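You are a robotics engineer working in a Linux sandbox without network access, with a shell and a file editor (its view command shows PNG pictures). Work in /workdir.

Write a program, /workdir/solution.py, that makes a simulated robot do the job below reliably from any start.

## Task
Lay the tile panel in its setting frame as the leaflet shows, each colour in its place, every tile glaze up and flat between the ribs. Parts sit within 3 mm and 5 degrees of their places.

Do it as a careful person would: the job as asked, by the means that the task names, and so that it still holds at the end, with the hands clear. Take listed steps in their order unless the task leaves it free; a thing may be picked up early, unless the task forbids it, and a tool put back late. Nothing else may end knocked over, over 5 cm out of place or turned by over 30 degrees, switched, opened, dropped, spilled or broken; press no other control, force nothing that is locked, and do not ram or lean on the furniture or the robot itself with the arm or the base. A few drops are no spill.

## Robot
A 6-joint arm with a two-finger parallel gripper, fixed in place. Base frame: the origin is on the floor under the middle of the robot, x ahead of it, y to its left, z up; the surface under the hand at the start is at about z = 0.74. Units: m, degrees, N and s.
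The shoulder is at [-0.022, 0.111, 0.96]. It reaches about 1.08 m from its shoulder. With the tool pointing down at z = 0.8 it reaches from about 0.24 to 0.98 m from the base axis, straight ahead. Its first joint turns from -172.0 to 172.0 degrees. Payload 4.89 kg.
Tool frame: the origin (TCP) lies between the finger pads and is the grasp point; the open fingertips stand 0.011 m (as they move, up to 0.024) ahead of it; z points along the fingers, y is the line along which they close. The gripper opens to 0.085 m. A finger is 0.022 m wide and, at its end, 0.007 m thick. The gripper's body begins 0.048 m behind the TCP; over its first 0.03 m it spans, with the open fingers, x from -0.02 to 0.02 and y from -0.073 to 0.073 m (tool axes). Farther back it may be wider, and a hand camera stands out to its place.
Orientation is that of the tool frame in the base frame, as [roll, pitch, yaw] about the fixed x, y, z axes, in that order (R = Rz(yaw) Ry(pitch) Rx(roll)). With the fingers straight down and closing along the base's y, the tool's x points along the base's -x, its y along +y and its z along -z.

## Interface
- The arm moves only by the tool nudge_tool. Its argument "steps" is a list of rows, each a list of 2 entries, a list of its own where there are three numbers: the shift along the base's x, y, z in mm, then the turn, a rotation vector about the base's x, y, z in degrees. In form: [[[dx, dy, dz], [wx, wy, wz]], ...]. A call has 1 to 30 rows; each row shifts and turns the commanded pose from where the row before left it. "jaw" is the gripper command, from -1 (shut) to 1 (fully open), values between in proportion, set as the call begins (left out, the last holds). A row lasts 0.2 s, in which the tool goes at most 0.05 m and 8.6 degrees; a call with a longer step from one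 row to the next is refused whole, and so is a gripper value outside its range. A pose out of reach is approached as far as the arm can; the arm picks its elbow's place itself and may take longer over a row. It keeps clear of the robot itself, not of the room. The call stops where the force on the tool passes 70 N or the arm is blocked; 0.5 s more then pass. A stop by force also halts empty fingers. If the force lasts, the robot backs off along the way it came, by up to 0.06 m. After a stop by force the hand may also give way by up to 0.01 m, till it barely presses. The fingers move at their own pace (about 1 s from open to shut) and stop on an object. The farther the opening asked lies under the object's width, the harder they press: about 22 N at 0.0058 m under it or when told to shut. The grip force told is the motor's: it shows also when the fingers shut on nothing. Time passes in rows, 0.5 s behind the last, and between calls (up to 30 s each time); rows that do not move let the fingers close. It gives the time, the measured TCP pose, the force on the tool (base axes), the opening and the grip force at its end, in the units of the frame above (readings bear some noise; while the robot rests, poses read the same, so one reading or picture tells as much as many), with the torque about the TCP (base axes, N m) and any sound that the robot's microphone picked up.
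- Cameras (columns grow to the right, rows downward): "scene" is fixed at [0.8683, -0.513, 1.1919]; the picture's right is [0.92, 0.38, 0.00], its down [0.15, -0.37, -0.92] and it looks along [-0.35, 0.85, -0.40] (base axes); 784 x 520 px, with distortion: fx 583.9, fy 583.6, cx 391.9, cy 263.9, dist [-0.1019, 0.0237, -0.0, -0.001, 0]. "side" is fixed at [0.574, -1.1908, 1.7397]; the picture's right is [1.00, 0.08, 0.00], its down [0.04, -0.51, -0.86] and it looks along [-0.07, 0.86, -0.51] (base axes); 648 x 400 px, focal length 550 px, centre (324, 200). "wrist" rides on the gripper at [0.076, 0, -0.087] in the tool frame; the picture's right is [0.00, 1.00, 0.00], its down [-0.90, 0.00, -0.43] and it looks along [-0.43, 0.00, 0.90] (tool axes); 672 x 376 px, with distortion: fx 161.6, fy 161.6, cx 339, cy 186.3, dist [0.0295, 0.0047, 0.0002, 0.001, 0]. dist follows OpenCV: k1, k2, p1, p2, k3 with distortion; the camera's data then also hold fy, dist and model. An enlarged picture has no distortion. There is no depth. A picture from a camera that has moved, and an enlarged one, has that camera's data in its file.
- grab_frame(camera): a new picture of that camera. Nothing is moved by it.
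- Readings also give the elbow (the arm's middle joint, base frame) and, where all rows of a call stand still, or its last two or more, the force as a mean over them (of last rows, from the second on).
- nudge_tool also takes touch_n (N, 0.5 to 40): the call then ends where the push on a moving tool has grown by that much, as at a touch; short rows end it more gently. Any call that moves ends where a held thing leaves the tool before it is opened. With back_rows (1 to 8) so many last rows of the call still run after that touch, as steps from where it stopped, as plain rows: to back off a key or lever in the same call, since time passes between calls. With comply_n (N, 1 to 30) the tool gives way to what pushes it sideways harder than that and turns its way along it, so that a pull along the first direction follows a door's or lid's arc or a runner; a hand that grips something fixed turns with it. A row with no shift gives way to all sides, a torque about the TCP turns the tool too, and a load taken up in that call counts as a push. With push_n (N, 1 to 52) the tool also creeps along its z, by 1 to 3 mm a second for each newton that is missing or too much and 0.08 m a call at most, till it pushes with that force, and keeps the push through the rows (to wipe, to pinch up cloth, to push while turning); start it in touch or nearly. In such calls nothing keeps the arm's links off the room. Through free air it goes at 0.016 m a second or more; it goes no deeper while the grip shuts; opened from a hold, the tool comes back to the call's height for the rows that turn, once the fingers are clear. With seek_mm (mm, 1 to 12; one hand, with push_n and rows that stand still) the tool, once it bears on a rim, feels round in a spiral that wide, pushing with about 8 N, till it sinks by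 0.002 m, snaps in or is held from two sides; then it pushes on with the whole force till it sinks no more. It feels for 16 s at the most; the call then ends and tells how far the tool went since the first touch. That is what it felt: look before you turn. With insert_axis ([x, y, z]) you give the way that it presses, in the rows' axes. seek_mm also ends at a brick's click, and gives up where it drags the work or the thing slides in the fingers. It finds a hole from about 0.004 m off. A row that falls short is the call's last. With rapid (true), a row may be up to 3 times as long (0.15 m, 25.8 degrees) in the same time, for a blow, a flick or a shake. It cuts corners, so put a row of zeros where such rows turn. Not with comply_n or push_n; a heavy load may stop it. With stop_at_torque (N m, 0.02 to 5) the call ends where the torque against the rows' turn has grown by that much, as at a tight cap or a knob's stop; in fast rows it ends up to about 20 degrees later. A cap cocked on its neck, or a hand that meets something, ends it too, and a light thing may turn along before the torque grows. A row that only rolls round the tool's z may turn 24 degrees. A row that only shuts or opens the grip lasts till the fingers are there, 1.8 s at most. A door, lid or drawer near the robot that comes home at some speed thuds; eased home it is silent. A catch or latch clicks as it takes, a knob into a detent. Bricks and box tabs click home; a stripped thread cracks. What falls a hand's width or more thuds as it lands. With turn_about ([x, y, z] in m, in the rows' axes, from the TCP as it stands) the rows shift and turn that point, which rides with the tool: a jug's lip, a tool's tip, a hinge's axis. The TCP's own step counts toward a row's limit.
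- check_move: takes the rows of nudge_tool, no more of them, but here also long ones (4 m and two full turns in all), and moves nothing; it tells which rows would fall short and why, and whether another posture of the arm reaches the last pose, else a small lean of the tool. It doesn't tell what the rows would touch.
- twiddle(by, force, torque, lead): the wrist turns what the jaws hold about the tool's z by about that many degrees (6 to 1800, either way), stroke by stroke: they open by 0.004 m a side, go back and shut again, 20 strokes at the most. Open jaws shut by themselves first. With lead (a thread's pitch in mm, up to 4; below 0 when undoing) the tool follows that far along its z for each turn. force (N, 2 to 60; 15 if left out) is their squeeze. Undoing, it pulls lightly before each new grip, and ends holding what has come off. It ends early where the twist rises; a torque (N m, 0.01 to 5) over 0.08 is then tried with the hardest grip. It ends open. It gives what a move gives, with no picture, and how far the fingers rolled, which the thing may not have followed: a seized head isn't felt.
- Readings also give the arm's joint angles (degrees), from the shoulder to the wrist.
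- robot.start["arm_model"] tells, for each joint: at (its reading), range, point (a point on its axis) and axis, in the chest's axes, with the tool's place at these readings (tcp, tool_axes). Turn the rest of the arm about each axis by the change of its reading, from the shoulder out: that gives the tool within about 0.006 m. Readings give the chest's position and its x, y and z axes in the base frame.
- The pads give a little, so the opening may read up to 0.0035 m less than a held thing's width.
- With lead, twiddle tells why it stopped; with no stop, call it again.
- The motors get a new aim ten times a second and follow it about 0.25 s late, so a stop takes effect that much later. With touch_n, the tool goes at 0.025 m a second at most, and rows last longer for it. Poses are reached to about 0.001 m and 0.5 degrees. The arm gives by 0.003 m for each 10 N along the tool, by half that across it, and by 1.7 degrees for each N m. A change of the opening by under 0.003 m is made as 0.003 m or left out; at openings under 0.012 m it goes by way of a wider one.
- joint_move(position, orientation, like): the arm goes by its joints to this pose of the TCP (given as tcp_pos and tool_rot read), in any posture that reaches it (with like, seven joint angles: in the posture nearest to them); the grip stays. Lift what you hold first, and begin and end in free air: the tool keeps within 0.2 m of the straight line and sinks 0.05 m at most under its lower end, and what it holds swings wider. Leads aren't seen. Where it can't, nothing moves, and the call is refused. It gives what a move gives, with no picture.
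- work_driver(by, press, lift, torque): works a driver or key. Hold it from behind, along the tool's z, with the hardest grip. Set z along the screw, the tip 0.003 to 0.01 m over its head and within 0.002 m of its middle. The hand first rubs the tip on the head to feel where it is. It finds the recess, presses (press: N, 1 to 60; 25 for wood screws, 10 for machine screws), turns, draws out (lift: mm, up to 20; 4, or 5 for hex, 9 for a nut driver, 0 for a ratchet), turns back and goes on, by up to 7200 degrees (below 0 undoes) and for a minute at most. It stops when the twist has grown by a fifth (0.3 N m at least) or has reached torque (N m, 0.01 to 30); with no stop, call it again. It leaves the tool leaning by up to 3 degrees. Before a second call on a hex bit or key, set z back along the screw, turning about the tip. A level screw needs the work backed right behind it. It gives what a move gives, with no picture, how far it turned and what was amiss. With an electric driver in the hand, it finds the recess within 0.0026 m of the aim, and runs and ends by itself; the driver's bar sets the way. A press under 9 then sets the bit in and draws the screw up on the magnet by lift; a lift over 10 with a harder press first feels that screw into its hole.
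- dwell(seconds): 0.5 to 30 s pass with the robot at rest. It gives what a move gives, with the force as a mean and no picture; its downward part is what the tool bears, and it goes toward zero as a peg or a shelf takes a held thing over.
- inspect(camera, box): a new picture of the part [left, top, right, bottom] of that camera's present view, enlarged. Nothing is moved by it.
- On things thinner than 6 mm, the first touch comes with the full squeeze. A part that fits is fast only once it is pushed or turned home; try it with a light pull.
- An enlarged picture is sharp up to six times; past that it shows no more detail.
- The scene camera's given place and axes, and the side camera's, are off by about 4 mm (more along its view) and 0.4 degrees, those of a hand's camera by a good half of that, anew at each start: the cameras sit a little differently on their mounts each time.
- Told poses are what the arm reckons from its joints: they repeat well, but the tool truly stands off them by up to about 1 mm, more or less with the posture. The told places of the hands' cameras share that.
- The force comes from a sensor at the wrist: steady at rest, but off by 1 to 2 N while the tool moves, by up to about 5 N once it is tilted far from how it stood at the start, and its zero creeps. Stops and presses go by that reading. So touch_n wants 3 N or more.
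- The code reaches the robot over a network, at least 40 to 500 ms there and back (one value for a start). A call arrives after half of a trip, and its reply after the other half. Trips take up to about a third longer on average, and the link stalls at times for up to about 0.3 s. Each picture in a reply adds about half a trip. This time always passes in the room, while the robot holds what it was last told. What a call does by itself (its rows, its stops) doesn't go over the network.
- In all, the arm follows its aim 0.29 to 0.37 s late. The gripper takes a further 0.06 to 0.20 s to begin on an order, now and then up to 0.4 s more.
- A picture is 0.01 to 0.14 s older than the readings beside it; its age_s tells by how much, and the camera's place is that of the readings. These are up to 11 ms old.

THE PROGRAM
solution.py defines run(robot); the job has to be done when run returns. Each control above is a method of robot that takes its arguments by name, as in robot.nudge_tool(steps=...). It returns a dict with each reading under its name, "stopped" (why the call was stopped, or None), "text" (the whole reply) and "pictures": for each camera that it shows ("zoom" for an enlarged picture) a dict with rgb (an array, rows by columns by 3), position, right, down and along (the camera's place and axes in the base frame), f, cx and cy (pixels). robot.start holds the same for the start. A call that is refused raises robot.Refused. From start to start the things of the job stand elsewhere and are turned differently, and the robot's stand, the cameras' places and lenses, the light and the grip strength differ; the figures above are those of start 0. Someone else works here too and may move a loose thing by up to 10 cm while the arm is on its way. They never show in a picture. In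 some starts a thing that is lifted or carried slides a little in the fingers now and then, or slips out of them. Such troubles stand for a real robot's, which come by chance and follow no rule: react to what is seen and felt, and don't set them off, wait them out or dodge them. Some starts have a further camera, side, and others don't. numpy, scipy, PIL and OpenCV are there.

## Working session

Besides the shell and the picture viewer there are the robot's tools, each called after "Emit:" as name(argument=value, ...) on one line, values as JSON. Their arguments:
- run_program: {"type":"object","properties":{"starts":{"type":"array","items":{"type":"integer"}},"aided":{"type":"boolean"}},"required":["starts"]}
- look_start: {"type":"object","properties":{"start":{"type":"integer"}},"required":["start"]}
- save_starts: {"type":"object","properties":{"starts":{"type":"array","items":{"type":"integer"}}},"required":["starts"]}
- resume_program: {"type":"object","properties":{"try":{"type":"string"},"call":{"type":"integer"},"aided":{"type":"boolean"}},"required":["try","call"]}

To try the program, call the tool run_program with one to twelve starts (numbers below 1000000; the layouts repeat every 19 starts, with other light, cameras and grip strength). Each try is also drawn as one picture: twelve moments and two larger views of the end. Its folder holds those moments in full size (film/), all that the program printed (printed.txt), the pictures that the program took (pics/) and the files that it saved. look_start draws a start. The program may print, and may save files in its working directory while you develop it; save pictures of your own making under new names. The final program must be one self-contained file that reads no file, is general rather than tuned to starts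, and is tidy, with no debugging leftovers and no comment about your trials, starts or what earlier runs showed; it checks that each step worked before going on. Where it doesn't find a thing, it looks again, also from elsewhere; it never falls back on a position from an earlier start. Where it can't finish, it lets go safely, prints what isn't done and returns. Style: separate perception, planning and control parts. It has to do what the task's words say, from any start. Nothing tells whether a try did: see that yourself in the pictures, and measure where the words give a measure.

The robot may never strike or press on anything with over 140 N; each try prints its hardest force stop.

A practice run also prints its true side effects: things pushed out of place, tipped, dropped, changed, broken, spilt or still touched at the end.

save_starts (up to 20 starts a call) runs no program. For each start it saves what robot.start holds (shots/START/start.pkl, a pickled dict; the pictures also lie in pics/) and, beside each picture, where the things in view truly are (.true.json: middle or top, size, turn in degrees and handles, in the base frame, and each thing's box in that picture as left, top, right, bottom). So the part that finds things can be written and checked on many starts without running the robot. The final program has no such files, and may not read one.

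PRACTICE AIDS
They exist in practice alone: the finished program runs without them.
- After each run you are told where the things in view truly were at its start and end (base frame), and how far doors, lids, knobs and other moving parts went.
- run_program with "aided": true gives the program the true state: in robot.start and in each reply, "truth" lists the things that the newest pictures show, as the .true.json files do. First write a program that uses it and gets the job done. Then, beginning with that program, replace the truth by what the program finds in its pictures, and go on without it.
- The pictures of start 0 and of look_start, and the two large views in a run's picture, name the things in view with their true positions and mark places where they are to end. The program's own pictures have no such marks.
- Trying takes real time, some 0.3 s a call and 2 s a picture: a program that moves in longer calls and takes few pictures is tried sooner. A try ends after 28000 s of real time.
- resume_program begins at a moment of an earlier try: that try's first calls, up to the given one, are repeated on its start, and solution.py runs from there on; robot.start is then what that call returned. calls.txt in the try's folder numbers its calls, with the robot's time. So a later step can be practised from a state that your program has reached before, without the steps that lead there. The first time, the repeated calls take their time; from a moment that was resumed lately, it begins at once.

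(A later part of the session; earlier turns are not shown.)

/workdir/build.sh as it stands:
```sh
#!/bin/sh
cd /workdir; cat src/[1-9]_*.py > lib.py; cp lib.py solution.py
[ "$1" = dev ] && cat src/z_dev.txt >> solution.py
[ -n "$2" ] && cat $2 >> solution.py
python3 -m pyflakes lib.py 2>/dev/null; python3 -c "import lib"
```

```bash
cd /workdir && cat src/3_planning.py src/4_control.py
```

```text
# ======================================================================================
# Planning
# ======================================================================================

LAYING_DEPTH = 0.0048    # how far the fingertips reach down the sides of a tile that is to be laid
GRIP_DEPTHS = (0.0036, LAYING_DEPTH, 0.0085)
CARRY_Z = 0.023          # a carried tile's underside
TRAVEL_Z = 0.045         # empty fingertips
RELEASE = 0.003          # how far each finger draws back to let go
PROBE_OPENING = 0.018    # the fingers' opening when they feel for a surface or press on it
MAX_HEADING = 135.0
LEANS = (0.0, 10.0, 20.0, 28.0, 35.0, 41.0, 46.0)
LOW_THINGS_Z = 0.03
LANE_Y = -0.03           # on this line the hand can turn freely in front of the leaflet
UPRIGHT = spin("z", -90) @ spin("x", 180)


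@dataclass(frozen=True, eq=False)
class Stance:
    """A tool pose, told by how it differs from the upright hand.

    At heading 0 the camera is on the FRONT side. A lean brings that side down, a roll one finger."""
    p: np.ndarray
    heading: float = 0.0
    roll: float = 0.0
    lean: float = 0.0

    @staticmethod
    def of(pose):
        return Stance(pose.p, *Rotation.from_matrix(pose.R @ UPRIGHT.T).as_euler("ZYX", degrees=True))

    @property
    def angles(self):
        return np.array([self.heading, self.roll, self.lean])

    @property
    def pose(self):
        return Pose(self.p, spin("z", self.heading) @ spin("y", self.roll) @ spin("x", self.lean) @ UPRIGHT)

    def moved(self, shift):
        return replace(self, p=self.p + shift)

    def toward(self, other, share):
        angles = self.angles + share * (other.angles - self.angles)
        return Stance(self.p + share * (other.p - self.p), *angles)

    def lowest(self, points):
        """The height of the lowest of these points, given in tool coordinates."""
        return self.pose.apply(points)[:, 2].min()

    def lifting(self, points, z):
        """This stance at the height that puts the lowest of the points at z."""
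        return self.moved((z - self.lowest(points)) * UP)


class Reach:
    """Tells whether the arm can take a tool pose in its present posture (base coordinates)."""

    MIN_BEND, JOINT_MARGIN = 12.0, 8.0

    def __init__(self, start):
        model = start["arm_model"]
        chest = Pose(np.array(start["chest position"]), np.array(start["chest axes"]).T)
        joints = [i for i, axis in enumerate(model["axis"]) if np.any(axis)]
        foot, shoulder, elbow, wrist, _, flange = chest.apply(np.array(model["point"])[joints])
        axes = np.array(model["axis"])[joints] @ chest.R.T
        hinge, tcp = axes[1], chest.apply(model["tcp"])
        centre = flange + axes[5] * ((wrist - flange) @ axes[5])
        upper, fore = (np.linalg.norm(np.cross(b - a, hinge))
                       for a, b in ((shoulder, elbow), (elbow, wrist)))
        self.shoulder = np.array([foot[0], foot[1], shoulder[2]])
        self.stretch = (upper + fore) * np.cos(np.radians(self.MIN_BEND / 2))
        self.sideways = (centre - foot) @ hinge
        self.wrist_link = np.linalg.norm(np.cross(centre - wrist, hinge))
        self.hand_length = np.linalg.norm(tcp - centre)
        self.roll_limit = model["range"][joints[5]][1] - self.JOINT_MARGIN

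    def allows(self, pose):
        pointing = pose.R[:, 2]
        centre = pose.p - self.hand_length * pointing - self.shoulder
        radius = np.linalg.norm(centre[:2])
        if radius < self.sideways + 0.15:
            return False
        bearing = np.arctan2(centre[1], centre[0]) - np.arcsin(self.sideways / radius)
        hinge = np.array([-np.sin(bearing), np.cos(bearing), 0.0])
        inward = np.cross(hinge, pointing)
        if np.linalg.norm(inward) < 0.5:
            return False
        inward = unit(inward)
        wrist = centre - self.sideways * hinge + self.wrist_link * inward
        roll = np.degrees(np.arctan2(-inward @ pose.R[:, 1], inward @ pose.R[:, 0]))
        return np.linalg.norm(wrist) < self.stretch and abs(roll) < self.roll_limit


@dataclass(frozen=True, eq=False)
class Grasp:
    stance: Stance
    width: float
    cost: float
    direct: bool    # the tile can go straight into the frame as it is held
    opening: float = MAX_OPENING

    @property
    def above(self):
        """The stance from which the open hand goes straight down."""
        rise = TRAVEL_Z - self.stance.lowest(tip_points(self.opening))
        return self.stance.moved(max(rise, 0.03) * UP)


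@dataclass(frozen=True, eq=False)
class Drag:
    stance: Stance    # the fingertips just touch the tile's face
    shift: np.ndarray


def shortfall(clearance, wanted):
    return max(0.0, wanted - clearance) / wanted


class Planner:
    """Chooses grasps, resting places and routes that keep the hand clear of things."""

    def __init__(self, reach, panel, bench):
        self.reach, self.panel, self.bench = reach, panel, bench
        self.failed = []    # the stances of grasps that did not work

    def reachable(self, stance):
        return abs(stance.heading) <= MAX_HEADING and self.reach.allows(self.panel @ stance.pose)

    def workable(self, stance):
        return self.reachable(stance) and self.reachable(stance.moved(0.04 * UP))

    def tall_clearance(self, points):
        return self.bench.lookup(self.bench.tall, points).min()

    def low_clearance(self, points, tiles):
        """The least distance to the frame with its brackets, to tiles and to other low things."""
        points = points[points[:, 2] < points[:, 2].min() + LOW_THINGS_Z + 0.01]
        z, corner = points[:, 2], np.abs(points[:, :2]) - FRAME_HALF - BRACKET_THICK + BRACKET_ARM / 2
        frame = np.minimum(box_gap(points[:, :2], FRAME_HALF), box_gap(corner, BRACKET_ARM / 2))
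        gaps = [np.maximum(frame, z - RIB_Z),
                np.maximum(self.bench.lookup(self.bench.low, points), z - LOW_THINGS_Z)]
        return np.min(gaps + [tile.clearance(points) for tile in tiles])

    def pinches(self, tile):
        """Every way to pinch the tile that is in reach, with what it costs apart from clearances."""
        for quarter, lean in itertools.product(range(4), LEANS):
            length, width = 2 * tile.half[:2][::-1 if quarter % 2 else 1]
            direct = lean == 0 and width == TILE_WIDTH and tile.on_bench
            depths = [depth for depth in GRIP_DEPTHS if (depth <= LAYING_DEPTH if direct else depth > lean / 7000)]
            hand = Stance(np.zeros(3), 90.0 + 90 * quarter, lean=lean)
            forward = spin("z", hand.heading) @ [0.0, 1.0, 0.0]
            pad = hand.pose.apply(finger_points(width, 1) * [1, 0, 1])
            slides = np.linspace(0.01 - length / 2, length / 2 - 0.01, 9)
            for depth, slide in itertools.product(depths, slides):
                touching = pad[pad[:, 2] < pad[:, 2].min() + depth - 0.001].mean(axis=0)
                spot = slide * forward - touching
                spot[2] = tile.half[2] - depth - pad[:, 2].min()
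                stance = Stance.of(tile.pose @ hand.moved(spot).pose)
                failures = sum(np.linalg.norm(stance.p - other.p) < 0.006
                               and abs(stance.heading - other.heading) < 20 for other in self.failed)
                cost = ((0 if direct else 3 + lean / 20 + (depth < max(depths))) + 2 * (depth < LAYING_DEPTH)
                        + (slide / 0.018) ** 2 + abs(stance.heading) / 300 + 1.5 * failures)
                if self.workable(stance):
                    yield Grasp(stance, width, cost, direct)

    def best_grasp(self, tile, others):
        """The cheapest grasp with room for the hand, or None."""
        near = [other for other in others
                if other is not tile and np.linalg.norm(other.pose.p - tile.pose.p) < 0.2]
        best = None
        for grasp in sorted(self.pinches(tile), key=lambda one: one.cost):
            if best and grasp.cost >= best.cost:
                break
            for margin in (0.005, 0.0035, 0.0022):
                opening = min(grasp.width + 2 * margin, MAX_OPENING)
                points = grasp.stance.pose.apply(hand_points(opening))
                low, tall = self.low_clearance(points, near), self.tall_clearance(points)
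                cost = (grasp.cost + 3 * shortfall(low, 0.003) + 4 * shortfall(tall, 0.012)
                        + 2 * shortfall((opening - grasp.width) / 2, 0.005))
                if (low > 0.0005 and tall > -0.004 and points[:, 2].min() > 0.001
                        and (best is None or cost < best.cost)):
                    best = replace(grasp, opening=opening, cost=cost)
        return best

    def fits_on_bench(self, tile, others, room):
        body = tile.top_points(count=7) * [1, 1, 0]
        return (self.bench.lookup(self.bench.inside, body).min() > room / 2
                and self.low_clearance(body, others) > room)

    def best_drag(self, tile, tiles):
        """How fingertips pressed on a tile's face can slide it to where it can be taken, or None."""
        def has_room(stance):
            points = stance.pose.apply(hand_points(PROBE_OPENING))
            return self.workable(stance) and self.tall_clearance(points) > 0.004

        others = [other for other in tiles if other is not tile]
        hands = []
        for lean, heading in itertools.product(LEANS, (0, -20, 20, -45, 45, -70, 70, -90, 90)):
            hand = Stance(np.zeros(3), heading, lean=lean)
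            tips = hand.pose.apply(tip_points(PROBE_OPENING))
            touching = tips[tips[:, 2] < tips[:, 2].min() + 0.0005].mean(axis=0)
            hands.append(hand.moved(tile.pose.apply(tile.half * UP) - touching))
        hands = [hand for hand in hands if has_room(hand)]
        for distance, turn in itertools.product((0.03, 0.06, 0.09), sorted(range(-160, 181, 20), key=abs)):
            shift = spin("z", turn) @ [0.0, -distance, 0.0]
            hand = next((hand for hand in hands if has_room(hand.moved(shift))), None)
            way = [replace(tile, pose=Pose.flat(*share * shift) @ tile.pose) for share in (0.15, 0.4, 0.7, 1)]
            if (hand and all(self.fits_on_bench(one, others, -0.001) for one in way)
                    and self.fits_on_bench(way[-1], others, 0.006) and self.best_grasp(way[-1], others)):
                return Drag(hand, shift)
        return None

    def viewpoint(self, target, heading):
        """An upright stance in reach from which the camera sees target between the open fingers."""
        for back in np.arange(0.0, 0.25, 0.02):
            z = TRAVEL_Z + fingertip(TILE_WIDTH) + 0.8 * back
            stance = Stance(np.array([target[0], target[1], z]), heading)
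            stance = stance.moved(back * stance.pose.R[:, 0])
            clear = self.tall_clearance(stance.pose.apply(hand_points(MAX_OPENING))) > 0.003
            if clear and self.reachable(stance):
                return stance
        return None

    def overlook(self, x, y, z):
        """A stance from which the fingers hide little of the bench, as near to x, y as is in reach."""
        stance = Stance(np.array([x, y, z]), lean=15.0)
        home = unit((self.panel.local(self.reach.shoulder) - stance.p) * [1, 1, 0])
        drawn = (stance.moved(back * home) for back in np.arange(0, 0.5, 0.02))
        return next((one for one in drawn if self.reachable(one)), stance)

    def resting_stance(self, now, held, opening, tiles):
        """Where to set the held tile down so that an upright hand can take it again, or None."""
        level = Stance.of(Pose.flat(0, 0, TILE_THICK / 2) @ held.pose.inverse())
        spots = itertools.product(np.arange(-0.42, 0.421, 0.015), np.arange(-0.09, 0.121, 0.015))
        options = [(np.linalg.norm(spot - now.p[:2]) + 0.5 * abs(spot[1] - LANE_Y) + abs(turn) / 900, spot, turn)
                   for spot in spots for turn in (0.0, 45.0, -45.0) if not on_frame(spot, 0.03)]
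        for wanted in (0.016, 0.008, 0.003):
            for _, spot, heading in sorted(options):
                tile = replace(held, pose=Pose.flat(*spot, TILE_THICK / 2, heading - level.heading))
                stance = Stance.of(tile.pose @ held.pose.inverse())
                points = stance.pose.apply(hand_points(opening))
                if (self.workable(stance) and self.fits_on_bench(tile, tiles, wanted)
                        and self.low_clearance(points, tiles) > 0.002 and self.tall_clearance(points) > 0.01):
                    again = self.best_grasp(tile, tiles)
                    if again and again.direct:
                        return stance
        return None

    def laying_stance(self, now, held, place, laid):
        """The stance that puts the held tile exactly in its place, turned the handiest way."""
        def cost(stance):
            tall = self.tall_clearance(stance.pose.apply(hand_points(TILE_WIDTH)))
            return (10 * (not self.workable(stance)) + 2 * (abs(stance.heading) > 100)
                    + 0.5 * (release_rise(stance, laid) > 0) + 0.6 * shortfall(tall, 0.01)
                    + abs(stance.heading - now.heading) / 250 + abs(stance.heading) / 300)

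        return min((Stance.of(place.pose @ Pose.flat(0, 0, 0, turn) @ held.pose.inverse())
                    for turn in np.arange(0, 360, place.symmetry)), key=cost)

    def route(self, start, goal, opening):
        """Waypoints to goal: straight if that is clear, else by way of the lane."""
        points = hand_points(opening)

        def clearance(stance):
            return self.tall_clearance(stance.pose.apply(points))

        def to_lane(stance):
            return stance.moved([0.0, min(0.0, LANE_Y - stance.p[1]), 0.0])

        def worst(path):
            stances = [a.toward(b, share) for a, b in zip([start] + path, path)
                       for share in np.linspace(0, 1, 16)]
            return min(map(clearance, stances)) - (not all(map(self.reachable, stances[1:])))

        paths = [[goal], [to_lane(start), goal], [to_lane(goal), goal],
                 [to_lane(start), to_lane(goal), goal]]
        enough = min(0.015, clearance(start), clearance(goal)) - 0.002
        scores = [min(worst(path), enough) for path in paths]
        return paths[int(np.argmax(scores))]


def release_rise(stance, laid):
    """How far over the laying stance the fingers must let go, to stay off the tiles beside it."""
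    tips = stance.pose.apply(np.vstack([tip_points(TILE_WIDTH), tip_points(TILE_WIDTH + 2 * RELEASE)]))
    over = [tips[tile.gap(tips) < 0.002, 2] for tile in laid]
    return max(0.0, LAID_Z + 0.0013 - np.concatenate(over + [[np.inf]]).min())


# ======================================================================================
# Control
# ======================================================================================

class Trouble(Exception):
    """A step went wrong in a way that the job cannot get round."""


class Arm:
    """Moves the tool through stances, and takes pictures, in the coordinates of self.work."""

    MAX_ROWS, MAX_TURN, TOUCH = 30, 8.0, 4.0

    def __init__(self, robot):
        self.robot = robot
        self.work = self.mount = Pose.flat(0, 0, 0)
        self._read(robot.start)
        self.aim = self.tool
        self.lens_in_tool = self.tool.inverse() @ told_camera(robot.start["pictures"]["wrist"])

    def _read(self, reply):
        rotation = Rotation.from_euler("xyz", reply["tool_rot"], degrees=True)
        self.tool = Pose(np.array(reply["tcp_pos"], float), rotation.as_matrix())
        self.opening, self.squeeze = reply["grip_width"], reply["finger_force"]
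        self.stopped = reply["stopped"]
        self.lost_hold = "left the tool" in (self.stopped or "")

    @property
    def pose(self):
        return self.work.inverse() @ self.tool

    @property
    def stance(self):
        return Stance.of(self.pose)

    @property
    def tips_z(self):
        return self.pose.p[2] - fingertip(self.opening)

    def holds(self, width):
        return abs(self.opening - width) < 0.0035 and self.squeeze > 5

    def _send(self, poses, opening, options):
        """One row for each pose (base coordinates). Returns False if the motion was stopped."""
        if opening is not None:
            options = dict(options, jaw=float(np.clip(2 * opening / MAX_OPENING - 1, -1, 1)))
        for first in range(0, len(poses), self.MAX_ROWS):
            rows = []
            for pose in poses[first:first + self.MAX_ROWS]:
                turn = Rotation.from_matrix(pose.R @ self.aim.R.T).as_rotvec(degrees=True)
                rows.append([(1000 * (pose.p - self.aim.p)).tolist(), turn.tolist()])
                self.aim = pose
            self._read(self.robot.nudge_tool(steps=rows, **options))
            # The arm's own aim creeps against ours, so ours follows the readings a little.
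            miss = self.tool.p - self.aim.p
            if self.stopped or np.linalg.norm(miss) > 0.006:
                self.aim = self.tool
                return False
            twist = Rotation.from_matrix(self.tool.R @ self.aim.R.T).as_rotvec()
            self.aim = Pose(self.aim.p + 0.3 * miss, Rotation.from_rotvec(0.3 * twist).as_matrix() @ self.aim.R)
        return True

    def move(self, path, stride=0.04, opening=None, wait=0, settle=0, **options):
        """Goes through the stances, at most stride a row, with still rows before and after."""
        poses, start = [self.aim] * wait, Stance.of(self.work.inverse() @ self.aim)
        for goal in path:
            turn = np.abs(goal.angles - start.angles).sum()
            rows = int(max(np.linalg.norm(goal.p - start.p) / stride, turn / self.MAX_TURN)) + 1
            poses += [self.work @ start.toward(goal, (k + 1) / rows).pose for k in range(rows)]
            start = goal
        return self._send(poses + poses[-1:] * settle, opening, options)

    def feel(self, goal, stride=0.004, **options):
        """Goes gently toward goal. Returns True if it touched something on the way."""
        return not self.move([goal], stride, touch_n=self.TOUCH, **options)

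    def set_opening(self, opening):
        self._send([self.aim] * 5, opening, {})

    def rest(self):
        self._send([self.aim] * 3, None, {})

    def land(self, goal, tolerance=0.00045):
        """The joints stick on small errors, so hops off and back until the tool rests on goal."""
        for _ in range(8):
            miss = self.stance.p - goal.p
            off = max(np.linalg.norm(miss[:2]), abs(miss[2]),
                      0.04 * np.radians(abs(self.stance.heading - goal.heading)))
            if off < tolerance:
                break
            hop = replace(goal.moved([0.0015, 0.001, 0.0025]), heading=goal.heading + 0.7)
            if not self.move([hop, hop, goal], settle=1):
                break
            tolerance += 0.00004
        return off

    def picture(self, points, camera="wrist"):
        """An enlarged picture that holds the given points."""
        lens = self.robot.start["pictures"][camera]
        pose = self.tool @ self.lens_in_tool if camera == "wrist" else told_camera(lens)
        rays = pose.local(self.work.apply(points))
        pixels = lens["f"] * rays[:, :2] / np.maximum(rays[:, 2:], 0.02) + (lens["cx"], lens["cy"])
        size = np.array(lens["rgb"].shape[1::-1])
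        low = np.clip(pixels.min(axis=0) - 6, 0, size - 40)
        high = np.clip(pixels.max(axis=0) + 6, low + 40, size)
        box = [int(value) for value in (*low, *high)]
        return self.robot.inspect(camera=camera, box=box)["pictures"]["zoom"]

    def view(self, points, blank=(finger_points, linkage_points)):
        """A view of the given points through the hand's camera, with these parts of it blanked out."""
        picture = self.picture(points)
        # The camera's told place has an offset of its own, so it is reckoned from the TCP instead.
        axes = told_camera(picture).R
        camera = Pose(self.tool.p - axes @ self.lens_in_tool.inverse().p, axes)
        view = View(picture, self.work.inverse() @ camera @ self.mount)
        for part, side in itertools.product(blank, (-1, 1)):
            view.hide(self.pose.apply(part(self.opening, side)))
        return view
```

```bash
cd /workdir && cat src/5_main.py; cat src/z_dev.txt; cat lg.sh
```

```text
# ======================================================================================
# The job
# ======================================================================================

FLAT_WITHIN = 0.0013     # a tile that rides on a rib stands at least 2 mm proud
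MAX_RISE = 0.0095        # the farthest that a tile may be let fall into its place
FRAME_CORNERS = np.array([(x, y, 0.0) for x in (-1, 1) for y in (-1, 1)]) * [*FRAME_HALF + 0.03, 0]


def square(middle, half, z=0.0):
    return np.array([(middle[0] + x * half, middle[1] + y * half, z) for x in (-1, 1) for y in (-1, 1)])


class Job:
    def __init__(self, robot):
        self.arm = Arm(robot)
        self.reach = Reach(robot.start)
        self.bench = BenchMap()
        self.planner = self.palette = None
        self.loose, self.laid = [], []
        self.held = None    # in tool coordinates

    @property
    def tiles(self):
        return self.loose + self.laid

    # ---- getting about -------------------------------------------------------------------

    def go(self, *path, **options):
        arm = self.arm
        if not (arm.move(path, **options) or arm.lost_hold and arm.move(path, **options)):
            raise Trouble(f"the arm could not go its way ({arm.stopped or 'out of reach'})")

    def travel(self, goal, opening=None):
        """Takes the empty hand up clear of the tiles and over to goal."""
        start = self.arm.stance
        tips = tip_points(self.arm.opening)
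        if start.lowest(tips) < TRAVEL_Z - 0.005:
            start = start.lifting(tips, TRAVEL_Z)
            self.go(start)
        widest = max(self.arm.opening, opening or 0.0)
        self.go(*self.planner.route(start, goal, widest), opening=opening, settle=2)

    # ---- getting to know the bench -------------------------------------------------------

    def spot_frame(self):
        """The frame's rough pose in base coordinates, from whichever camera shows it."""
        arm = self.arm
        middle = arm.tool.p * [1, 1, 0] + BENCH_HEIGHTS.mean() * UP
        for camera in ("scene", "side"):
            if camera not in arm.robot.start["pictures"]:
                continue
            picture = arm.picture(square(middle, 0.9, middle[2]), camera)
            for guess in frame_guesses(View(picture, told_camera(picture)), middle, 1.8, BENCH_HEIGHTS, 3):
                picture = arm.picture(guess.apply(FRAME_CORNERS * 1.1), camera)
                frame = locate_frame(View(picture, told_camera(picture)), guess.p, 0.7, BENCH_HEIGHTS)
                if frame:
                    return frame
        for turn in (0, 45, -90, -45):
            self.go(replace(arm.stance, heading=arm.stance.heading + turn), settle=1)
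            frame = locate_frame(arm.view(square(middle, 0.45, middle[2])), middle, 1.2, BENCH_HEIGHTS)
            if frame:
                return frame
        raise Trouble("the setting frame was not found")

    def measure_frame(self):
        """Looks at the empty frame from several sides and feels its floor, to fix the coordinates."""
        arm = self.arm
        arm.work = self.spot_frame()
        for y, z in ((-0.02, 0.19), (-0.06, 0.25), (0.0, 0.15)):
            self.go(Stance(np.array([0.0, y, z])), opening=PROBE_OPENING, settle=2)
            frame = locate_frame(arm.view(FRAME_CORNERS * 1.2), np.zeros(3), 0.6, (-0.015, 0.0, 0.015))
            if frame:
                break
        else:
            raise Trouble("the setting frame was not seen from above")
        arm.work = arm.work @ frame
        views = [arm.view(FRAME_CORNERS)]
        for x, heading in ((-0.10, 0), (-0.10, -90), (0.12, -90), (0.10, 0), (0.10, 90), (-0.12, 90)):
            stance = Stance(np.array([x, 0.0 if heading else 0.02, 0.08]), heading)
            self.go(stance, settle=2)
            views.append(arm.view(square(stance.pose.apply([0.03, 0.0, 0.0]), 0.075)))
        across = [place for place in PLACES if place.pose.yaw < 45]
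        cell = min(across, key=lambda place: np.linalg.norm(place.pose.p))
        above = Stance(cell.pose.p).lifting(tip_points(PROBE_OPENING), 0.03)
        self.go(above)
        if not arm.feel(above.moved(-0.04 * UP), 0.002):
            raise Trouble("the floor of the frame was not felt")
        touched = np.array([*arm.pose.p[:2], arm.tips_z])
        self.go(above.moved(0.03 * UP))
        frame, arm.mount, error = calibrate(views, touched)
        if error > 0.0006:
            raise Trouble("the frame's ribs are not those of the leaflet")
        arm.work = arm.work @ frame
        self.palette = Palette(views[0])
        self.planner = Planner(self.reach, arm.work, self.bench)
        self.bench.add(views[0], self.palette, [])

    # ---- keeping track of the tiles ------------------------------------------------------

    def missing(self):
        """A tile that the design needs and that is neither laid nor known to lie about, or None."""
        known = [tile.kind for tile in self.tiles]
        needed = [place.kind for place in PLACES]
        return next((place for place in PLACES if known.count(place.kind) < needed.count(place.kind)), None)

    def note(self, view, middle, span):
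        """Brings the list of loose tiles up to date with what a view shows. Returns those seen."""
        found = find_loose_tiles(view, self.palette, middle, span)
        before = self.loose
        self.loose = merge_tiles([tile for tile in before if not self.palette.is_gone(view, tile)], found)
        self.bench.add(view, self.palette, found)
        return [tile for tile in self.loose if tile not in before]

    def scan(self, x, y):
        """Looks over the bench around x, y."""
        self.travel(self.planner.overlook(x, y, 0.2), PROBE_OPENING)
        middle = np.array([x, y + 0.01, 0.0])
        self.note(self.arm.view(square(middle, 0.2)), middle, 0.44)

    def search(self, spot, lost):
        """Looks closely around spot, from three sides, for a tile that is not on the lists."""
        views = []
        x, y = np.clip(spot[0], -0.38, 0.38), np.clip(spot[1] + 0.04, -0.05, 0.075)
        for dx, dy in ((0.0, 0.0), (-0.07, -0.06), (0.07, -0.06)):
            self.travel(self.planner.overlook(x + dx, y + dy, 0.14), MAX_OPENING)
            views.append(self.arm.view(square(spot, 0.125)))
        stray = find_stray(views, self.palette, spot, 0.28, self.tiles)
        if stray is None or stray.on_bench:
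            for view in views:
                self.note(view, spot, 0.3)
            return
        if self.palette.is_green(np.vstack([face_tones(view, stray) for view in views])):
            stray = replace(stray, votes=("green",))
        else:
            stray = replace(stray, votes=("grey" if lost.colour == "green" else lost.colour,))
        fits = [place for place in PLACES if place not in self.laid
                and place.kind == stray.kind == lost.kind and stray.apart(place) < 0.008]
        if not (fits and self.settle(fits[0])):
            self.loose = [tile for tile in self.loose if tile.on_bench] + [stray]

    def account(self):
        """Looks everywhere until it is known where each tile is."""
        for y, x in itertools.product((0.045, -0.02), (-0.26, -0.38, 0.26, 0.38)):
            if self.missing():
                self.scan(x, y)
        for y, x in itertools.product((-0.04, 0.08), (-0.12, 0.0, 0.12, 0.25, 0.38, -0.25, -0.38)):
            if self.missing():
                self.search(np.array([x, y, 0.0]), self.missing())
        if self.missing():
            raise Trouble(f"a {self.missing().kind} tile cannot be found")

    # ---- handling tiles ------------------------------------------------------------------

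    def look_again(self, tile, grasp):
        """Goes over a tile and returns it as it lies now, or None if it is no longer seen there."""
        upright = grasp.stance.lean < 5
        stance = grasp.above if upright else self.planner.viewpoint(tile.pose.p, grasp.stance.heading)
        if stance is None or not tile.on_bench:
            return tile
        self.travel(stance, max(grasp.opening, 0.07))
        seen = self.note(self.arm.view(square(tile.pose.p, 0.075)), tile.pose.p, 0.22)
        return next((new for new in seen if new.kind == tile.kind and new.overlaps(tile)), None)

    def pinch(self, tile, grasp):
        """Takes hold of a tile. Returns whether the hand has it."""
        arm = self.arm
        self.travel(grasp.above, grasp.opening)
        if not arm.feel(grasp.stance):
            arm.land(grasp.stance, 0.0007)
            arm.set_opening(grasp.width - 0.008)
            if arm.holds(grasp.width):
                pose = arm.pose.inverse() @ tile.pose
                self.held = replace(tile, pose=Pose(pose.p * [1, 0, 1], pose.R))
                return True
            arm.set_opening(grasp.opening)
        self.planner.failed.append(grasp.stance)
        self.go(grasp.above)
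        return False

    def take(self, tile, grasp):
        """Checks that a tile is still there and takes it. Returns the grasp used, or None."""
        seen = self.look_again(tile, grasp)
        if seen is None:
            self.loose = [other for other in self.loose if other is not tile]
            return None
        grasp = self.planner.best_grasp(seen, self.tiles)
        if grasp is None:
            return None
        self.loose.remove(seen)
        return grasp if self.pinch(seen, grasp) else None

    def drag(self, tile, plan):
        """Slides a tile along the bench under the fingertips. Returns where to look for it."""
        arm = self.arm
        self.loose.remove(tile)
        self.travel(plan.stance.moved(0.03 * UP), PROBE_OPENING)
        self.go(plan.stance.moved(0.014 * UP), settle=2)
        if arm.feel(plan.stance.moved(-0.004 * UP), 0.002) and abs(arm.pose.p[2] - plan.stance.p[2]) < 0.003:
            pressed = arm.stance.moved(-0.002 * UP)
            arm.move([pressed, pressed, pressed.moved(plan.shift)], 0.005)
        self.go(arm.stance.moved(0.03 * UP), stride=0.01)
        return tile.pose.p + plan.shift

    def still_held(self):
        if self.held:
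            width = 2 * np.abs(self.held.pose.R[1]) @ self.held.half
            if not self.arm.holds(width):
                self.arm.rest()
            if not self.arm.holds(width):
                self.held = None
        return self.held is not None

    def measure_held(self):
        """Looks at the tile in the hand. Returns whether it is still there."""
        if self.still_held():
            arm = self.arm
            view = arm.view(arm.pose.apply(self.held.top_points(-0.014, 2)), blank=())
            self.held = find_in_hand(view, arm.pose, self.held) or self.held
        return self.still_held()

    def carry(self, goal):
        """Brings the held tile over goal, low so that a slip does no harm. Returns whether it came along."""
        arm = self.arm
        goal = goal.lifting(self.held.corners, CARRY_Z)
        for _ in range(2):
            start = arm.stance.lifting(self.held.corners, CARRY_Z)
            if start.p[2] > arm.stance.p[2] + 0.003:
                arm.move([start], 0.012)
            there = self.still_held() and arm.move(self.planner.route(start, goal, arm.opening), 0.03, settle=1)
            if there or not self.still_held():
                return self.measure_held()
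            if not arm.lost_hold:
                break
        raise Trouble(f"a tile could not be carried ({arm.stopped or 'out of reach'})")

    def let_go(self):
        arm = self.arm
        arm.set_opening(min(arm.opening + 2 * RELEASE, MAX_OPENING))
        self.held = None
        self.go(arm.stance.moved(0.012 * UP), stride=0.006)

    def set_aside(self):
        """Sets the held tile down on the bench where it can be taken squarely. Returns whether it did."""
        arm = self.arm
        goal = self.planner.resting_stance(arm.stance, self.held, arm.opening + 2 * RELEASE, self.tiles)
        if goal is None:
            raise Trouble("there is no room on the bench to change grip")
        if self.carry(goal):
            arm.feel(goal.lifting(self.held.corners, -0.005), 0.003)
        if not self.still_held():
            return False
        pose = arm.pose @ self.held.pose
        self.loose.append(replace(self.held, pose=Pose.flat(*pose.p[:2], TILE_THICK / 2, pose.yaw)))
        self.let_go()
        return True

    def let_in(self, place):
        """Lines the held tile up just over the ribs of its place and lets it in. Returns whether it did."""
        arm = self.arm
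        if not self.carry(self.planner.laying_stance(arm.stance, self.held, place, self.laid)):
            return False
        goal = self.planner.laying_stance(arm.stance, self.held, place, self.laid)
        rise = release_rise(goal, self.laid)
        if rise > MAX_RISE:
            return False
        ready = goal.moved(max(rise, RIB_Z + 0.0013 - FLOOR_Z) * UP)
        arm.move([goal.lifting(self.held.corners, CARRY_Z)])
        if self.still_held() and arm.feel(ready):
            if arm.pose.p[2] > ready.p[2] + 0.0012:
                return False
            ready = ready.moved(0.0012 * UP)
        if not self.still_held():
            return False
        arm.land(ready)
        if rise == 0:
            arm.feel(goal.moved(0.0015 * UP), 0.0015)
        self.let_go()
        return True

    def press(self, place):
        """Presses lightly on a place. Returns how far over a laid tile's face the fingers stopped."""
        arm = self.arm
        heading = arm.stance.heading if abs(arm.stance.heading) < 100 else 0.0
        above = Stance(place.pose.p, heading).lifting(tip_points(PROBE_OPENING), LAID_Z + 0.015)
        if np.linalg.norm(arm.pose.p - above.p) > 0.03:
            self.travel(above.moved(0.012 * UP), PROBE_OPENING)
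        self.go(above, opening=PROBE_OPENING, settle=2)
        arm.feel(above.moved(-0.019 * UP), 0.002)
        height = arm.tips_z - LAID_Z
        self.go(above)
        return height

    def tamp(self, place):
        """Sweeps the fingertips toward a place from each side, to push in a tile that rides on a rib."""
        arm = self.arm
        for heading, side in itertools.product((0.0, np.copysign(90, arm.stance.heading)), (-1, 1)):
            outward = spin("z", heading) @ [0.0, side, 0.0]
            crosswise = np.abs(outward @ place.pose.R)
            opening = max(PROBE_OPENING, 2 * crosswise[1::-1] @ place.half[:2] - 0.03)
            tips = tip_points(opening)
            end = Stance(place.pose.p, heading, lean=15.0 * (outward[1] > 0.5)).lifting(tips, LAID_Z + 0.0015)
            front = end.pose.apply(tips)
            front = ((front[front[:, 2] < LAID_Z + 0.004] - place.pose.p) @ outward).min()
            end = end.moved((crosswise @ place.half - front) * outward)
            start = end.moved(0.014 * outward)
            self.go(arm.stance.lifting(tips, 0.035), start.lifting(tips, 0.035), opening=opening, settle=1)
            if not arm.feel(start):
                arm.feel(end, 0.002)
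        self.go(arm.stance.lifting(tips, 0.035))

    def settle(self, place):
        """Feels whether a tile lies flat in a place, tamping it in if need be, and counts it as laid."""
        height = self.press(place)
        for _ in range(2):
            if height > FLAT_WITHIN:
                self.tamp(place)
                height = self.press(place)
        if abs(height) <= FLAT_WITHIN:
            self.laid.append(place)
        return place in self.laid

    # ---- the leaflet's steps -------------------------------------------------------------

    def choose(self, places):
        """The next place to fill, the tile for it and its grasp.

        With no place: a tile that must first be moved because it lies askew, hems in one that is
        needed or, with a drag for a grasp, is itself needed and cannot be pinched."""
        def easiest(tiles, spot):
            options = [(tile, self.planner.best_grasp(tile, self.tiles)) for tile in tiles]
            return min(((tile, grasp) for tile, grasp in options if grasp), default=None,
                       key=lambda item: item[1].cost + np.linalg.norm(item[0].pose.p - spot))

        for stray in (tile for tile in self.loose if not tile.on_bench):
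            choice = easiest([stray], stray.pose.p)
            if choice is None:
                raise Trouble(f"a {stray.kind} tile lies where it cannot be taken")
            return (None, *choice)
        for place in places:
            choice = easiest([tile for tile in self.loose if tile.kind == place.kind], place.pose.p)
            if choice:
                return (place, *choice)
        needed = [tile for tile in self.loose if any(tile.kind == place.kind for place in places)]
        for room, tile in itertools.product((0.014, 0.05, 0.09), needed):
            near = [other for other in self.loose if tile.gap(other.top_points()).min() < room]
            drag = self.planner.best_drag(tile, self.tiles) if room > 0.014 else None
            choice = (tile, drag) if drag else easiest(near, tile.pose.p)
            if choice:
                return (None, *choice)
        raise Trouble(f"no {places[0].kind} tile can be taken")

    def fetch(self, place, tile, grasp):
        """Brings a tile into its place or else to a free spot. Returns where something went amiss, if so."""
        grasp = self.take(tile, grasp)
        if grasp is None:
            return tile.pose.p
        ready = place is not None and grasp.direct
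        for _ in range(2):
            if ready and self.still_held() and self.let_in(place):
                return None if self.settle(place) else place.pose.p
        if not (self.still_held() and self.set_aside()):
            return self.arm.pose.p
        return place.pose.p if ready else None

    def lay(self, step):
        for _ in range(4 * len(step) + 10):
            self.account()
            places = [place for place in step if place not in self.laid]
            if not places:
                return
            place, tile, grasp = self.choose(places)
            amiss = self.drag(tile, grasp) if isinstance(grasp, Drag) else self.fetch(place, tile, grasp)
            if amiss is not None:
                self.search(amiss * [1, 1, 0], tile)
        raise Trouble("the tiles would not go in")

    def check_panel(self):
        """Feels each tile once more, and strikes those that do not lie flat off the list."""
        for place in PLACES:
            self.laid.remove(place)
            if not self.settle(place):
                self.search(place.pose.p * [1, 1, 0], place)

    def check_colours(self):
        wrong = PLACES
        for x in (0.0, -0.12, 0.12):
            if wrong:
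                self.travel(self.planner.overlook(x, 0.0, 0.2))
                seen = wrong_colours(self.arm.view(FRAME_CORNERS), self.palette)
                wrong = [place for place in wrong if place in seen]
        if wrong:
            raise Trouble("the colour looks wrong in the place of a " + ", a ".join(p.kind for p in wrong))

    def work(self):
        self.measure_frame()
        for x in (-0.26, -0.38, 0.26, 0.38):
            self.scan(x, 0.045)
        for _ in range(3):
            for step in STEPS:
                self.lay(step)
            self.check_panel()
            if len(self.laid) == len(PLACES):
                return self.check_colours()
        raise Trouble("some tiles do not stay flat")

    def withdraw(self):
        """Sets down whatever is held and takes the hand clear."""
        arm = self.arm
        if self.still_held():
            arm.feel(arm.stance.lifting(self.held.corners, -0.005), 0.003)
            self.let_go()
        if arm.tips_z < 0.15:
            arm.move([arm.stance.moved((0.15 - arm.tips_z) * UP)], settle=1)


def run(robot):
    job = Job(robot)
    for part in (job.work, job.withdraw):
        try:
            part()
        except (Trouble, robot.Refused) as trouble:
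            print(f"Not done: {trouble}. {len(PLACES) - len(job.laid)} of {len(PLACES)} tiles are not laid.")


# ---- dev tail ----
import sys; sys.path.insert(0, '/workdir')
import devtail
run = devtail.install(globals())
#!/bin/sh
# lg.sh run start [from to]: brief log
awk -v a=${3:-0} -v b=${4:-99999} '$1>=a && $1<=b' runs/0*$1_start$2/log.txt | grep -vE "look_again  -> <|pinch  -> True|measure_held  -> True|locate_frame|spot_frame|== search" | sed -E 's/ F\[.*//; s/\(<[a-z ]+([-0-9]+)\.[0-9],([-0-9]+)\.[0-9],10\.5 y[0-9.]+>/(\1,\2/; s/([0-9])\.[0-9]([, >\]])/\1\2/g; s/  -> / /; s/ held None//; s/stopped in row.*left the tool.*measured one/SLIP/' | cut -c1-130
```

```bash
cd /workdir && ./build.sh dev && tail -5 solution.py && cat x_drop.txt && cat devtail.py
```

```text
# ---- dev tail ----
import sys; sys.path.insert(0, '/workdir')
import devtail
run = devtail.install(globals())

# ---- injected drops ----
_rng = np.random.default_rng(int(1e6 * abs(np.random.default_rng().random())))
_carry = Job.carry
_S = {'n': 0}
def _carry2(self, goal):
    arm = self.arm
    if _S['n'] < DROPS and len(self.laid) >= AFTER and _rng.random() < CHANCE:
        _S['n'] += 1
        goal2 = goal.lifting(self.held.corners, CARRY_Z); start = arm.stance.lifting(self.held.corners, CARRY_Z)
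        arm.move([start], 0.012)
        mid = start.toward(goal2, _rng.uniform(0.1, 1.0))
        arm.move([mid], 0.03)
        if self.still_held():
            say(f"INJECT drop {fmt(replace(self.held, pose=arm.pose @ self.held.pose))}")
            arm.set_opening(min(arm.opening + 0.006, 0.085)); self.held = None
        return False
    return _carry(self, goal)
Job.carry = _carry2
DROPS, AFTER, CHANCE = 14, 2, 0.45
"""dev only: records replies for offline replay, and logs what the Job's methods do"""
import pickle, time, traceback, numpy as np
def strip(r):
    r=dict(r)
    if r.get('pictures'): r['pictures']={k:{a:b for a,b in v.items() if a!='rgb'} for k,v in r['pictures'].items()}
    return r
class Rec:
    def __init__(s,robot): s.robot=robot; s.start=robot.start; s.Refused=robot.Refused; s.log=[]; s.n=0; s.last=robot.start; s.truth=None
    def __getattr__(s,name):
        f=getattr(s.robot,name)
        def g(**k):
            r=f(**k); s.n+=1; s.log.append((name,k,strip(r))); s.last=r if 'clock' in r else s.last; s.truth=r.get('truth',s.truth); return r
        return g
def install(G):
    Job,Arm,Tile,Stance=G['Job'],G['Arm'],G['Tile'],G['Stance']; run0=G['run']; S={'out':None,'rec':None,'depth':0}
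    def ang(R): return G['Rotation'].from_matrix(R).as_euler('ZYX',degrees=True)
    def fmt(v):
        if isinstance(v,Tile):
            a=ang(v.pose.R); return f"<{v.kind} {v.pose.p[0]*1e3:.1f},{v.pose.p[1]*1e3:.1f},{v.pose.p[2]*1e3:.1f} y{a[0]:.1f}"+(f" p{a[1]:.1f} r{a[2]:.1f}" if v.pose.tilt>.05 else '')+">"
        if isinstance(v,Stance): return f"[{v.p[0]*1e3:.1f},{v.p[1]*1e3:.1f},{v.p[2]*1e3:.1f} h{v.heading:.1f}"+(f" r{v.roll:.1f} l{v.lean:.1f}" if abs(v.roll)+abs(v.lean)>1 else '')+"]"
        if isinstance(v,G['Grasp']): return f"G{fmt(v.stance)} w{v.width*1e3:.0f} o{v.opening*1e3:.0f} c{v.cost:.1f}"
        if isinstance(v,G['Drag']): return f"D{fmt(v.stance)} by {(v.shift*1e3).round()}"
        if isinstance(v,G['Pose']): return f"P({(v.p*1e3).round(1)} {ang(v.R).round(2)})"
        if isinstance(v,(float,np.floating)): return f"{v:.4f}"
        if isinstance(v,(list,tuple)): return '('+' '.join(map(fmt,v))+')' if len(v)<5 else f'({len(v)} items)'
        if isinstance(v,np.ndarray): return str(v.round(3)) if v.size<5 else 'arr'
        if isinstance(v,G['View']): return 'view'
        return str(v)
    G['fmt']=fmt
    def say(t): print(f"{S['rec'].n:4d} "+t,file=S['out'],flush=True)
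    G['say']=say
    def wrap(owner,name,args=True,extra=None,pre=False):
        get=(lambda:owner[name]) if isinstance(owner,dict) else (lambda:getattr(owner,name))
        try: f=get()
        except (KeyError,AttributeError): return
        def g(*a,**k):
            b=a if isinstance(owner,dict) else a[1:]
            if pre: say(f"== {name} {fmt(b)}")
            r=f(*a,**k)
            if not pre: say(f"{name} {fmt(b) if args else ''} -> {fmt(r)} {extra(*a) if extra else ''}")
            return r
        if isinstance(owner,dict): owner[name]=g
        else: setattr(owner,name,g)
    st=lambda j,*a: f"at {fmt(j.arm.stance)} w{j.arm.opening*1e3:.1f} f{j.arm.squeeze:.0f} held {fmt(j.held)}"
    for n in ('search','tamp','check_panel'): wrap(Job,n,pre=True)
    for n in ('spot_frame','press','look_again','choose'): wrap(Job,n,args=False)
    wrap(Job,'scan',extra=lambda j,*a:f"{len(j.loose)} loose")
    for n in ('pinch','measure_held','set_aside'): wrap(Job,n,args=False,extra=st)
    for n in ('calibrate','locate_frame','find_stray'): wrap(G,n,args=False)
    fs=G['find_stray']
    def fs2(views,palette,middle,span,known):
        S.setdefault('strays',[]).append((S['rec'].n,middle,[(t.shape,t.pose.p,t.pose.R,t.votes) for t in known],S['rec'].truth)); return fs(views,palette,middle,span,known)
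    G['find_stray']=fs2
    send=Arm._send
    def _send(s,poses,opening,options):
        r=send(s,poses,opening,options)
        if not r and not (options.get('touch_n') and s.opening<.02 and 'force on the tool changed' in str(s.stopped)): say(f"STOP {'touch' if 'force on the tool changed' in str(s.stopped) else str(s.stopped)[:200]} at {fmt(s.stance)} goal {fmt(Stance.of(s.work.inverse()@poses[-1]))} F{S['rec'].last['wrist_force']} w{s.opening*1e3:.1f}")
        return r
    Arm._send=_send
    init=Job.__init__
    def _init(s,robot): init(s,robot); G['JOB']=s
    Job.__init__=_init
    def run(robot,out='log.txt',dump=True):
        rec=S['rec']=Rec(robot); S['out']=open(out,'w'); t=time.time(); c=time.process_time()
        try: run0(rec)
        except Exception:
            print(traceback.format_exc()[-1500:])
        finally:
            j=G['JOB']; print(f"laid {len(j.laid)} calls {rec.n} clock {rec.last['clock']} real {time.time()-t:.0f} cpu {time.process_time()-c:.0f}")
            if dump: pickle.dump(dict(strays=S.get('strays',[]),start=robot.start,log=rec.log,work=(j.arm.work.p,j.arm.work.R),mount=(j.arm.mount.p,j.arm.mount.R)),open('rec.pkl','wb'))
    return run
```

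Emit:
run_program(starts=[2,13])

```text
start 2: the program ran to its end; ended at 924 s after 520 calls; force stops 0; side effects: none; picture: runs/014_start2/film.png
truly, at the start (base frame, m): green long tile middle [0.555, 0.516, 0.754], turned 45.0 degrees; grey long tile middle [0.431, 0.484, 0.754], turned 45.0 degrees; white square tile middle [0.545, 0.653, 0.754], turned 45.0 degrees; green long tile middle [0.89, 0.025, 0.754], turned 45.0 degrees; grey long tile middle [0.937, -0.022, 0.754], turned 45.0 degrees; white square tile middle [0.977, 0.245, 0.754], turned 17.0 degrees; green long tile middle [0.384, 0.531, 0.754], turned 45.0 degrees; grey square tile middle [1.058, 0.14, 0.754], turned 45.0 degrees; white long tile middle [0.337, 0.578, 0.754], turned 45.0 degrees; green long tile middle [0.797, 0.118, 0.754], turned 45.0 degrees; grey long tile middle [0.921, 0.149, 0.754], turned 45.0 degrees; white long tile middle [0.968, 0.103, 0.754], turned 45.0 degrees; grey long tile middle [0.508, 0.562, 0.754], turned 45.0 degrees; white long tile middle [0.477, 0.438, 0.754], turned 45.0 degrees; green square tile middle [1.012, 0.186, 0.754], turned 45.0 degrees; grey long tile middle [0.462, 0.609, 0.754], turned 45.0 degrees
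truly, at the end (base frame, m): green long tile middle [0.542, 0.361, 0.759], turned -45.0 degrees; grey long tile middle [0.631, 0.421, 0.759], turned 45.0 degrees; white square tile middle [0.617, 0.466, 0.759], turned 45.0 degrees; green long tile middle [0.751, 0.183, 0.759], turned 45.0 degrees; grey long tile middle [0.721, 0.243, 0.759], turned 135.0 degrees; white square tile middle [0.969, 0.232, 0.754], turned 7.0 degrees; green long tile middle [0.601, 0.362, 0.759], turned 135.0 degrees; grey square tile middle [0.825, 0.258, 0.759], turned 45.0 degrees; white long tile middle [0.751, 0.302, 0.759], turned 45.0 degrees; green long tile middle [0.72, 0.362, 0.759], turned 135.0 degrees; grey long tile middle [0.661, 0.243, 0.759], turned 135.0 degrees; white long tile middle [0.691, 0.302, 0.759], turned 45.0 degrees; grey long tile middle [0.572, 0.421, 0.759], turned 45.0 degrees; white long tile middle [0.632, 0.302, 0.759], turned 45.0 degrees; green square tile middle [0.706, 0.198, 0.759], turned 45.0 degrees; grey long tile middle [0.78, 0.242, 0.759], turned 135.0 degrees
Not done: a white square tile lies where it cannot be taken. 1 of 19 tiles are not laid.
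laid 18 calls 520 clock 924.4 real 877 cpu 100

start 13: the program ran to its end; ended at 1041 s after 568 calls; force stops 0; side effects: none; picture: runs/014_start13/film.png
truly, at the start (base frame, m): green long tile middle [0.601, 0.561, 0.754], turned 48.0 degrees; grey long tile middle [0.466, 0.52, 0.754], turned 45.0 degrees; white square tile middle [0.581, 0.688, 0.754], turned 45.0 degrees; green long tile middle [0.926, 0.06, 0.754], turned 45.0 degrees; grey long tile middle [0.972, 0.013, 0.754], turned 45.0 degrees; white square tile middle [1.001, 0.267, 0.754], turned 45.0 degrees; green long tile middle [0.419, 0.566, 0.754], turned 45.0 degrees; grey square tile middle [1.093, 0.175, 0.754], turned 45.0 degrees; white long tile middle [0.373, 0.613, 0.754], turned 45.0 degrees; green long tile middle [0.832, 0.153, 0.754], turned 45.0 degrees; grey long tile middle [0.957, 0.185, 0.754], turned 45.0 degrees; white long tile middle [1.003, 0.138, 0.754], turned 45.0 degrees; grey long tile middle [0.544, 0.598, 0.754], turned 45.0 degrees; white long tile middle [0.513, 0.473, 0.754], turned 45.0 degrees; green square tile middle [1.046, 0.209, 0.754], turned 31.0 degrees; grey long tile middle [0.497, 0.644, 0.754], turned 45.0 degrees
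truly, at the end (base frame, m): green long tile middle [0.578, 0.397, 0.759], turned 135.0 degrees; grey long tile middle [0.608, 0.457, 0.759], turned 45.0 degrees; white square tile middle [0.652, 0.5, 0.759], turned 45.0 degrees; green long tile middle [0.786, 0.218, 0.759], turned 45.0 degrees; grey long tile middle [0.756, 0.278, 0.759], turned 135.0 degrees; white square tile middle [0.83, 0.323, 0.759], turned 45.0 degrees; green long tile middle [0.637, 0.396, 0.759], turned -44.0 degrees; grey square tile middle [0.86, 0.293, 0.759], turned 45.0 degrees; white long tile middle [0.727, 0.337, 0.759], turned 45.0 degrees; green long tile middle [0.756, 0.396, 0.759], turned -45.0 degrees; grey long tile middle [0.697, 0.278, 0.759], turned -45.0 degrees; white long tile middle [0.786, 0.338, 0.759], turned 45.0 degrees; grey long tile middle [0.667, 0.456, 0.759], turned 45.0 degrees; white long tile middle [0.667, 0.337, 0.759], turned 46.0 degrees; green square tile middle [0.741, 0.233, 0.759], turned 46.0 degrees; grey long tile middle [0.815, 0.278, 0.759], turned 135.0 degrees
laid 19 calls 568 clock 1040.2 real 892 cpu 56
```

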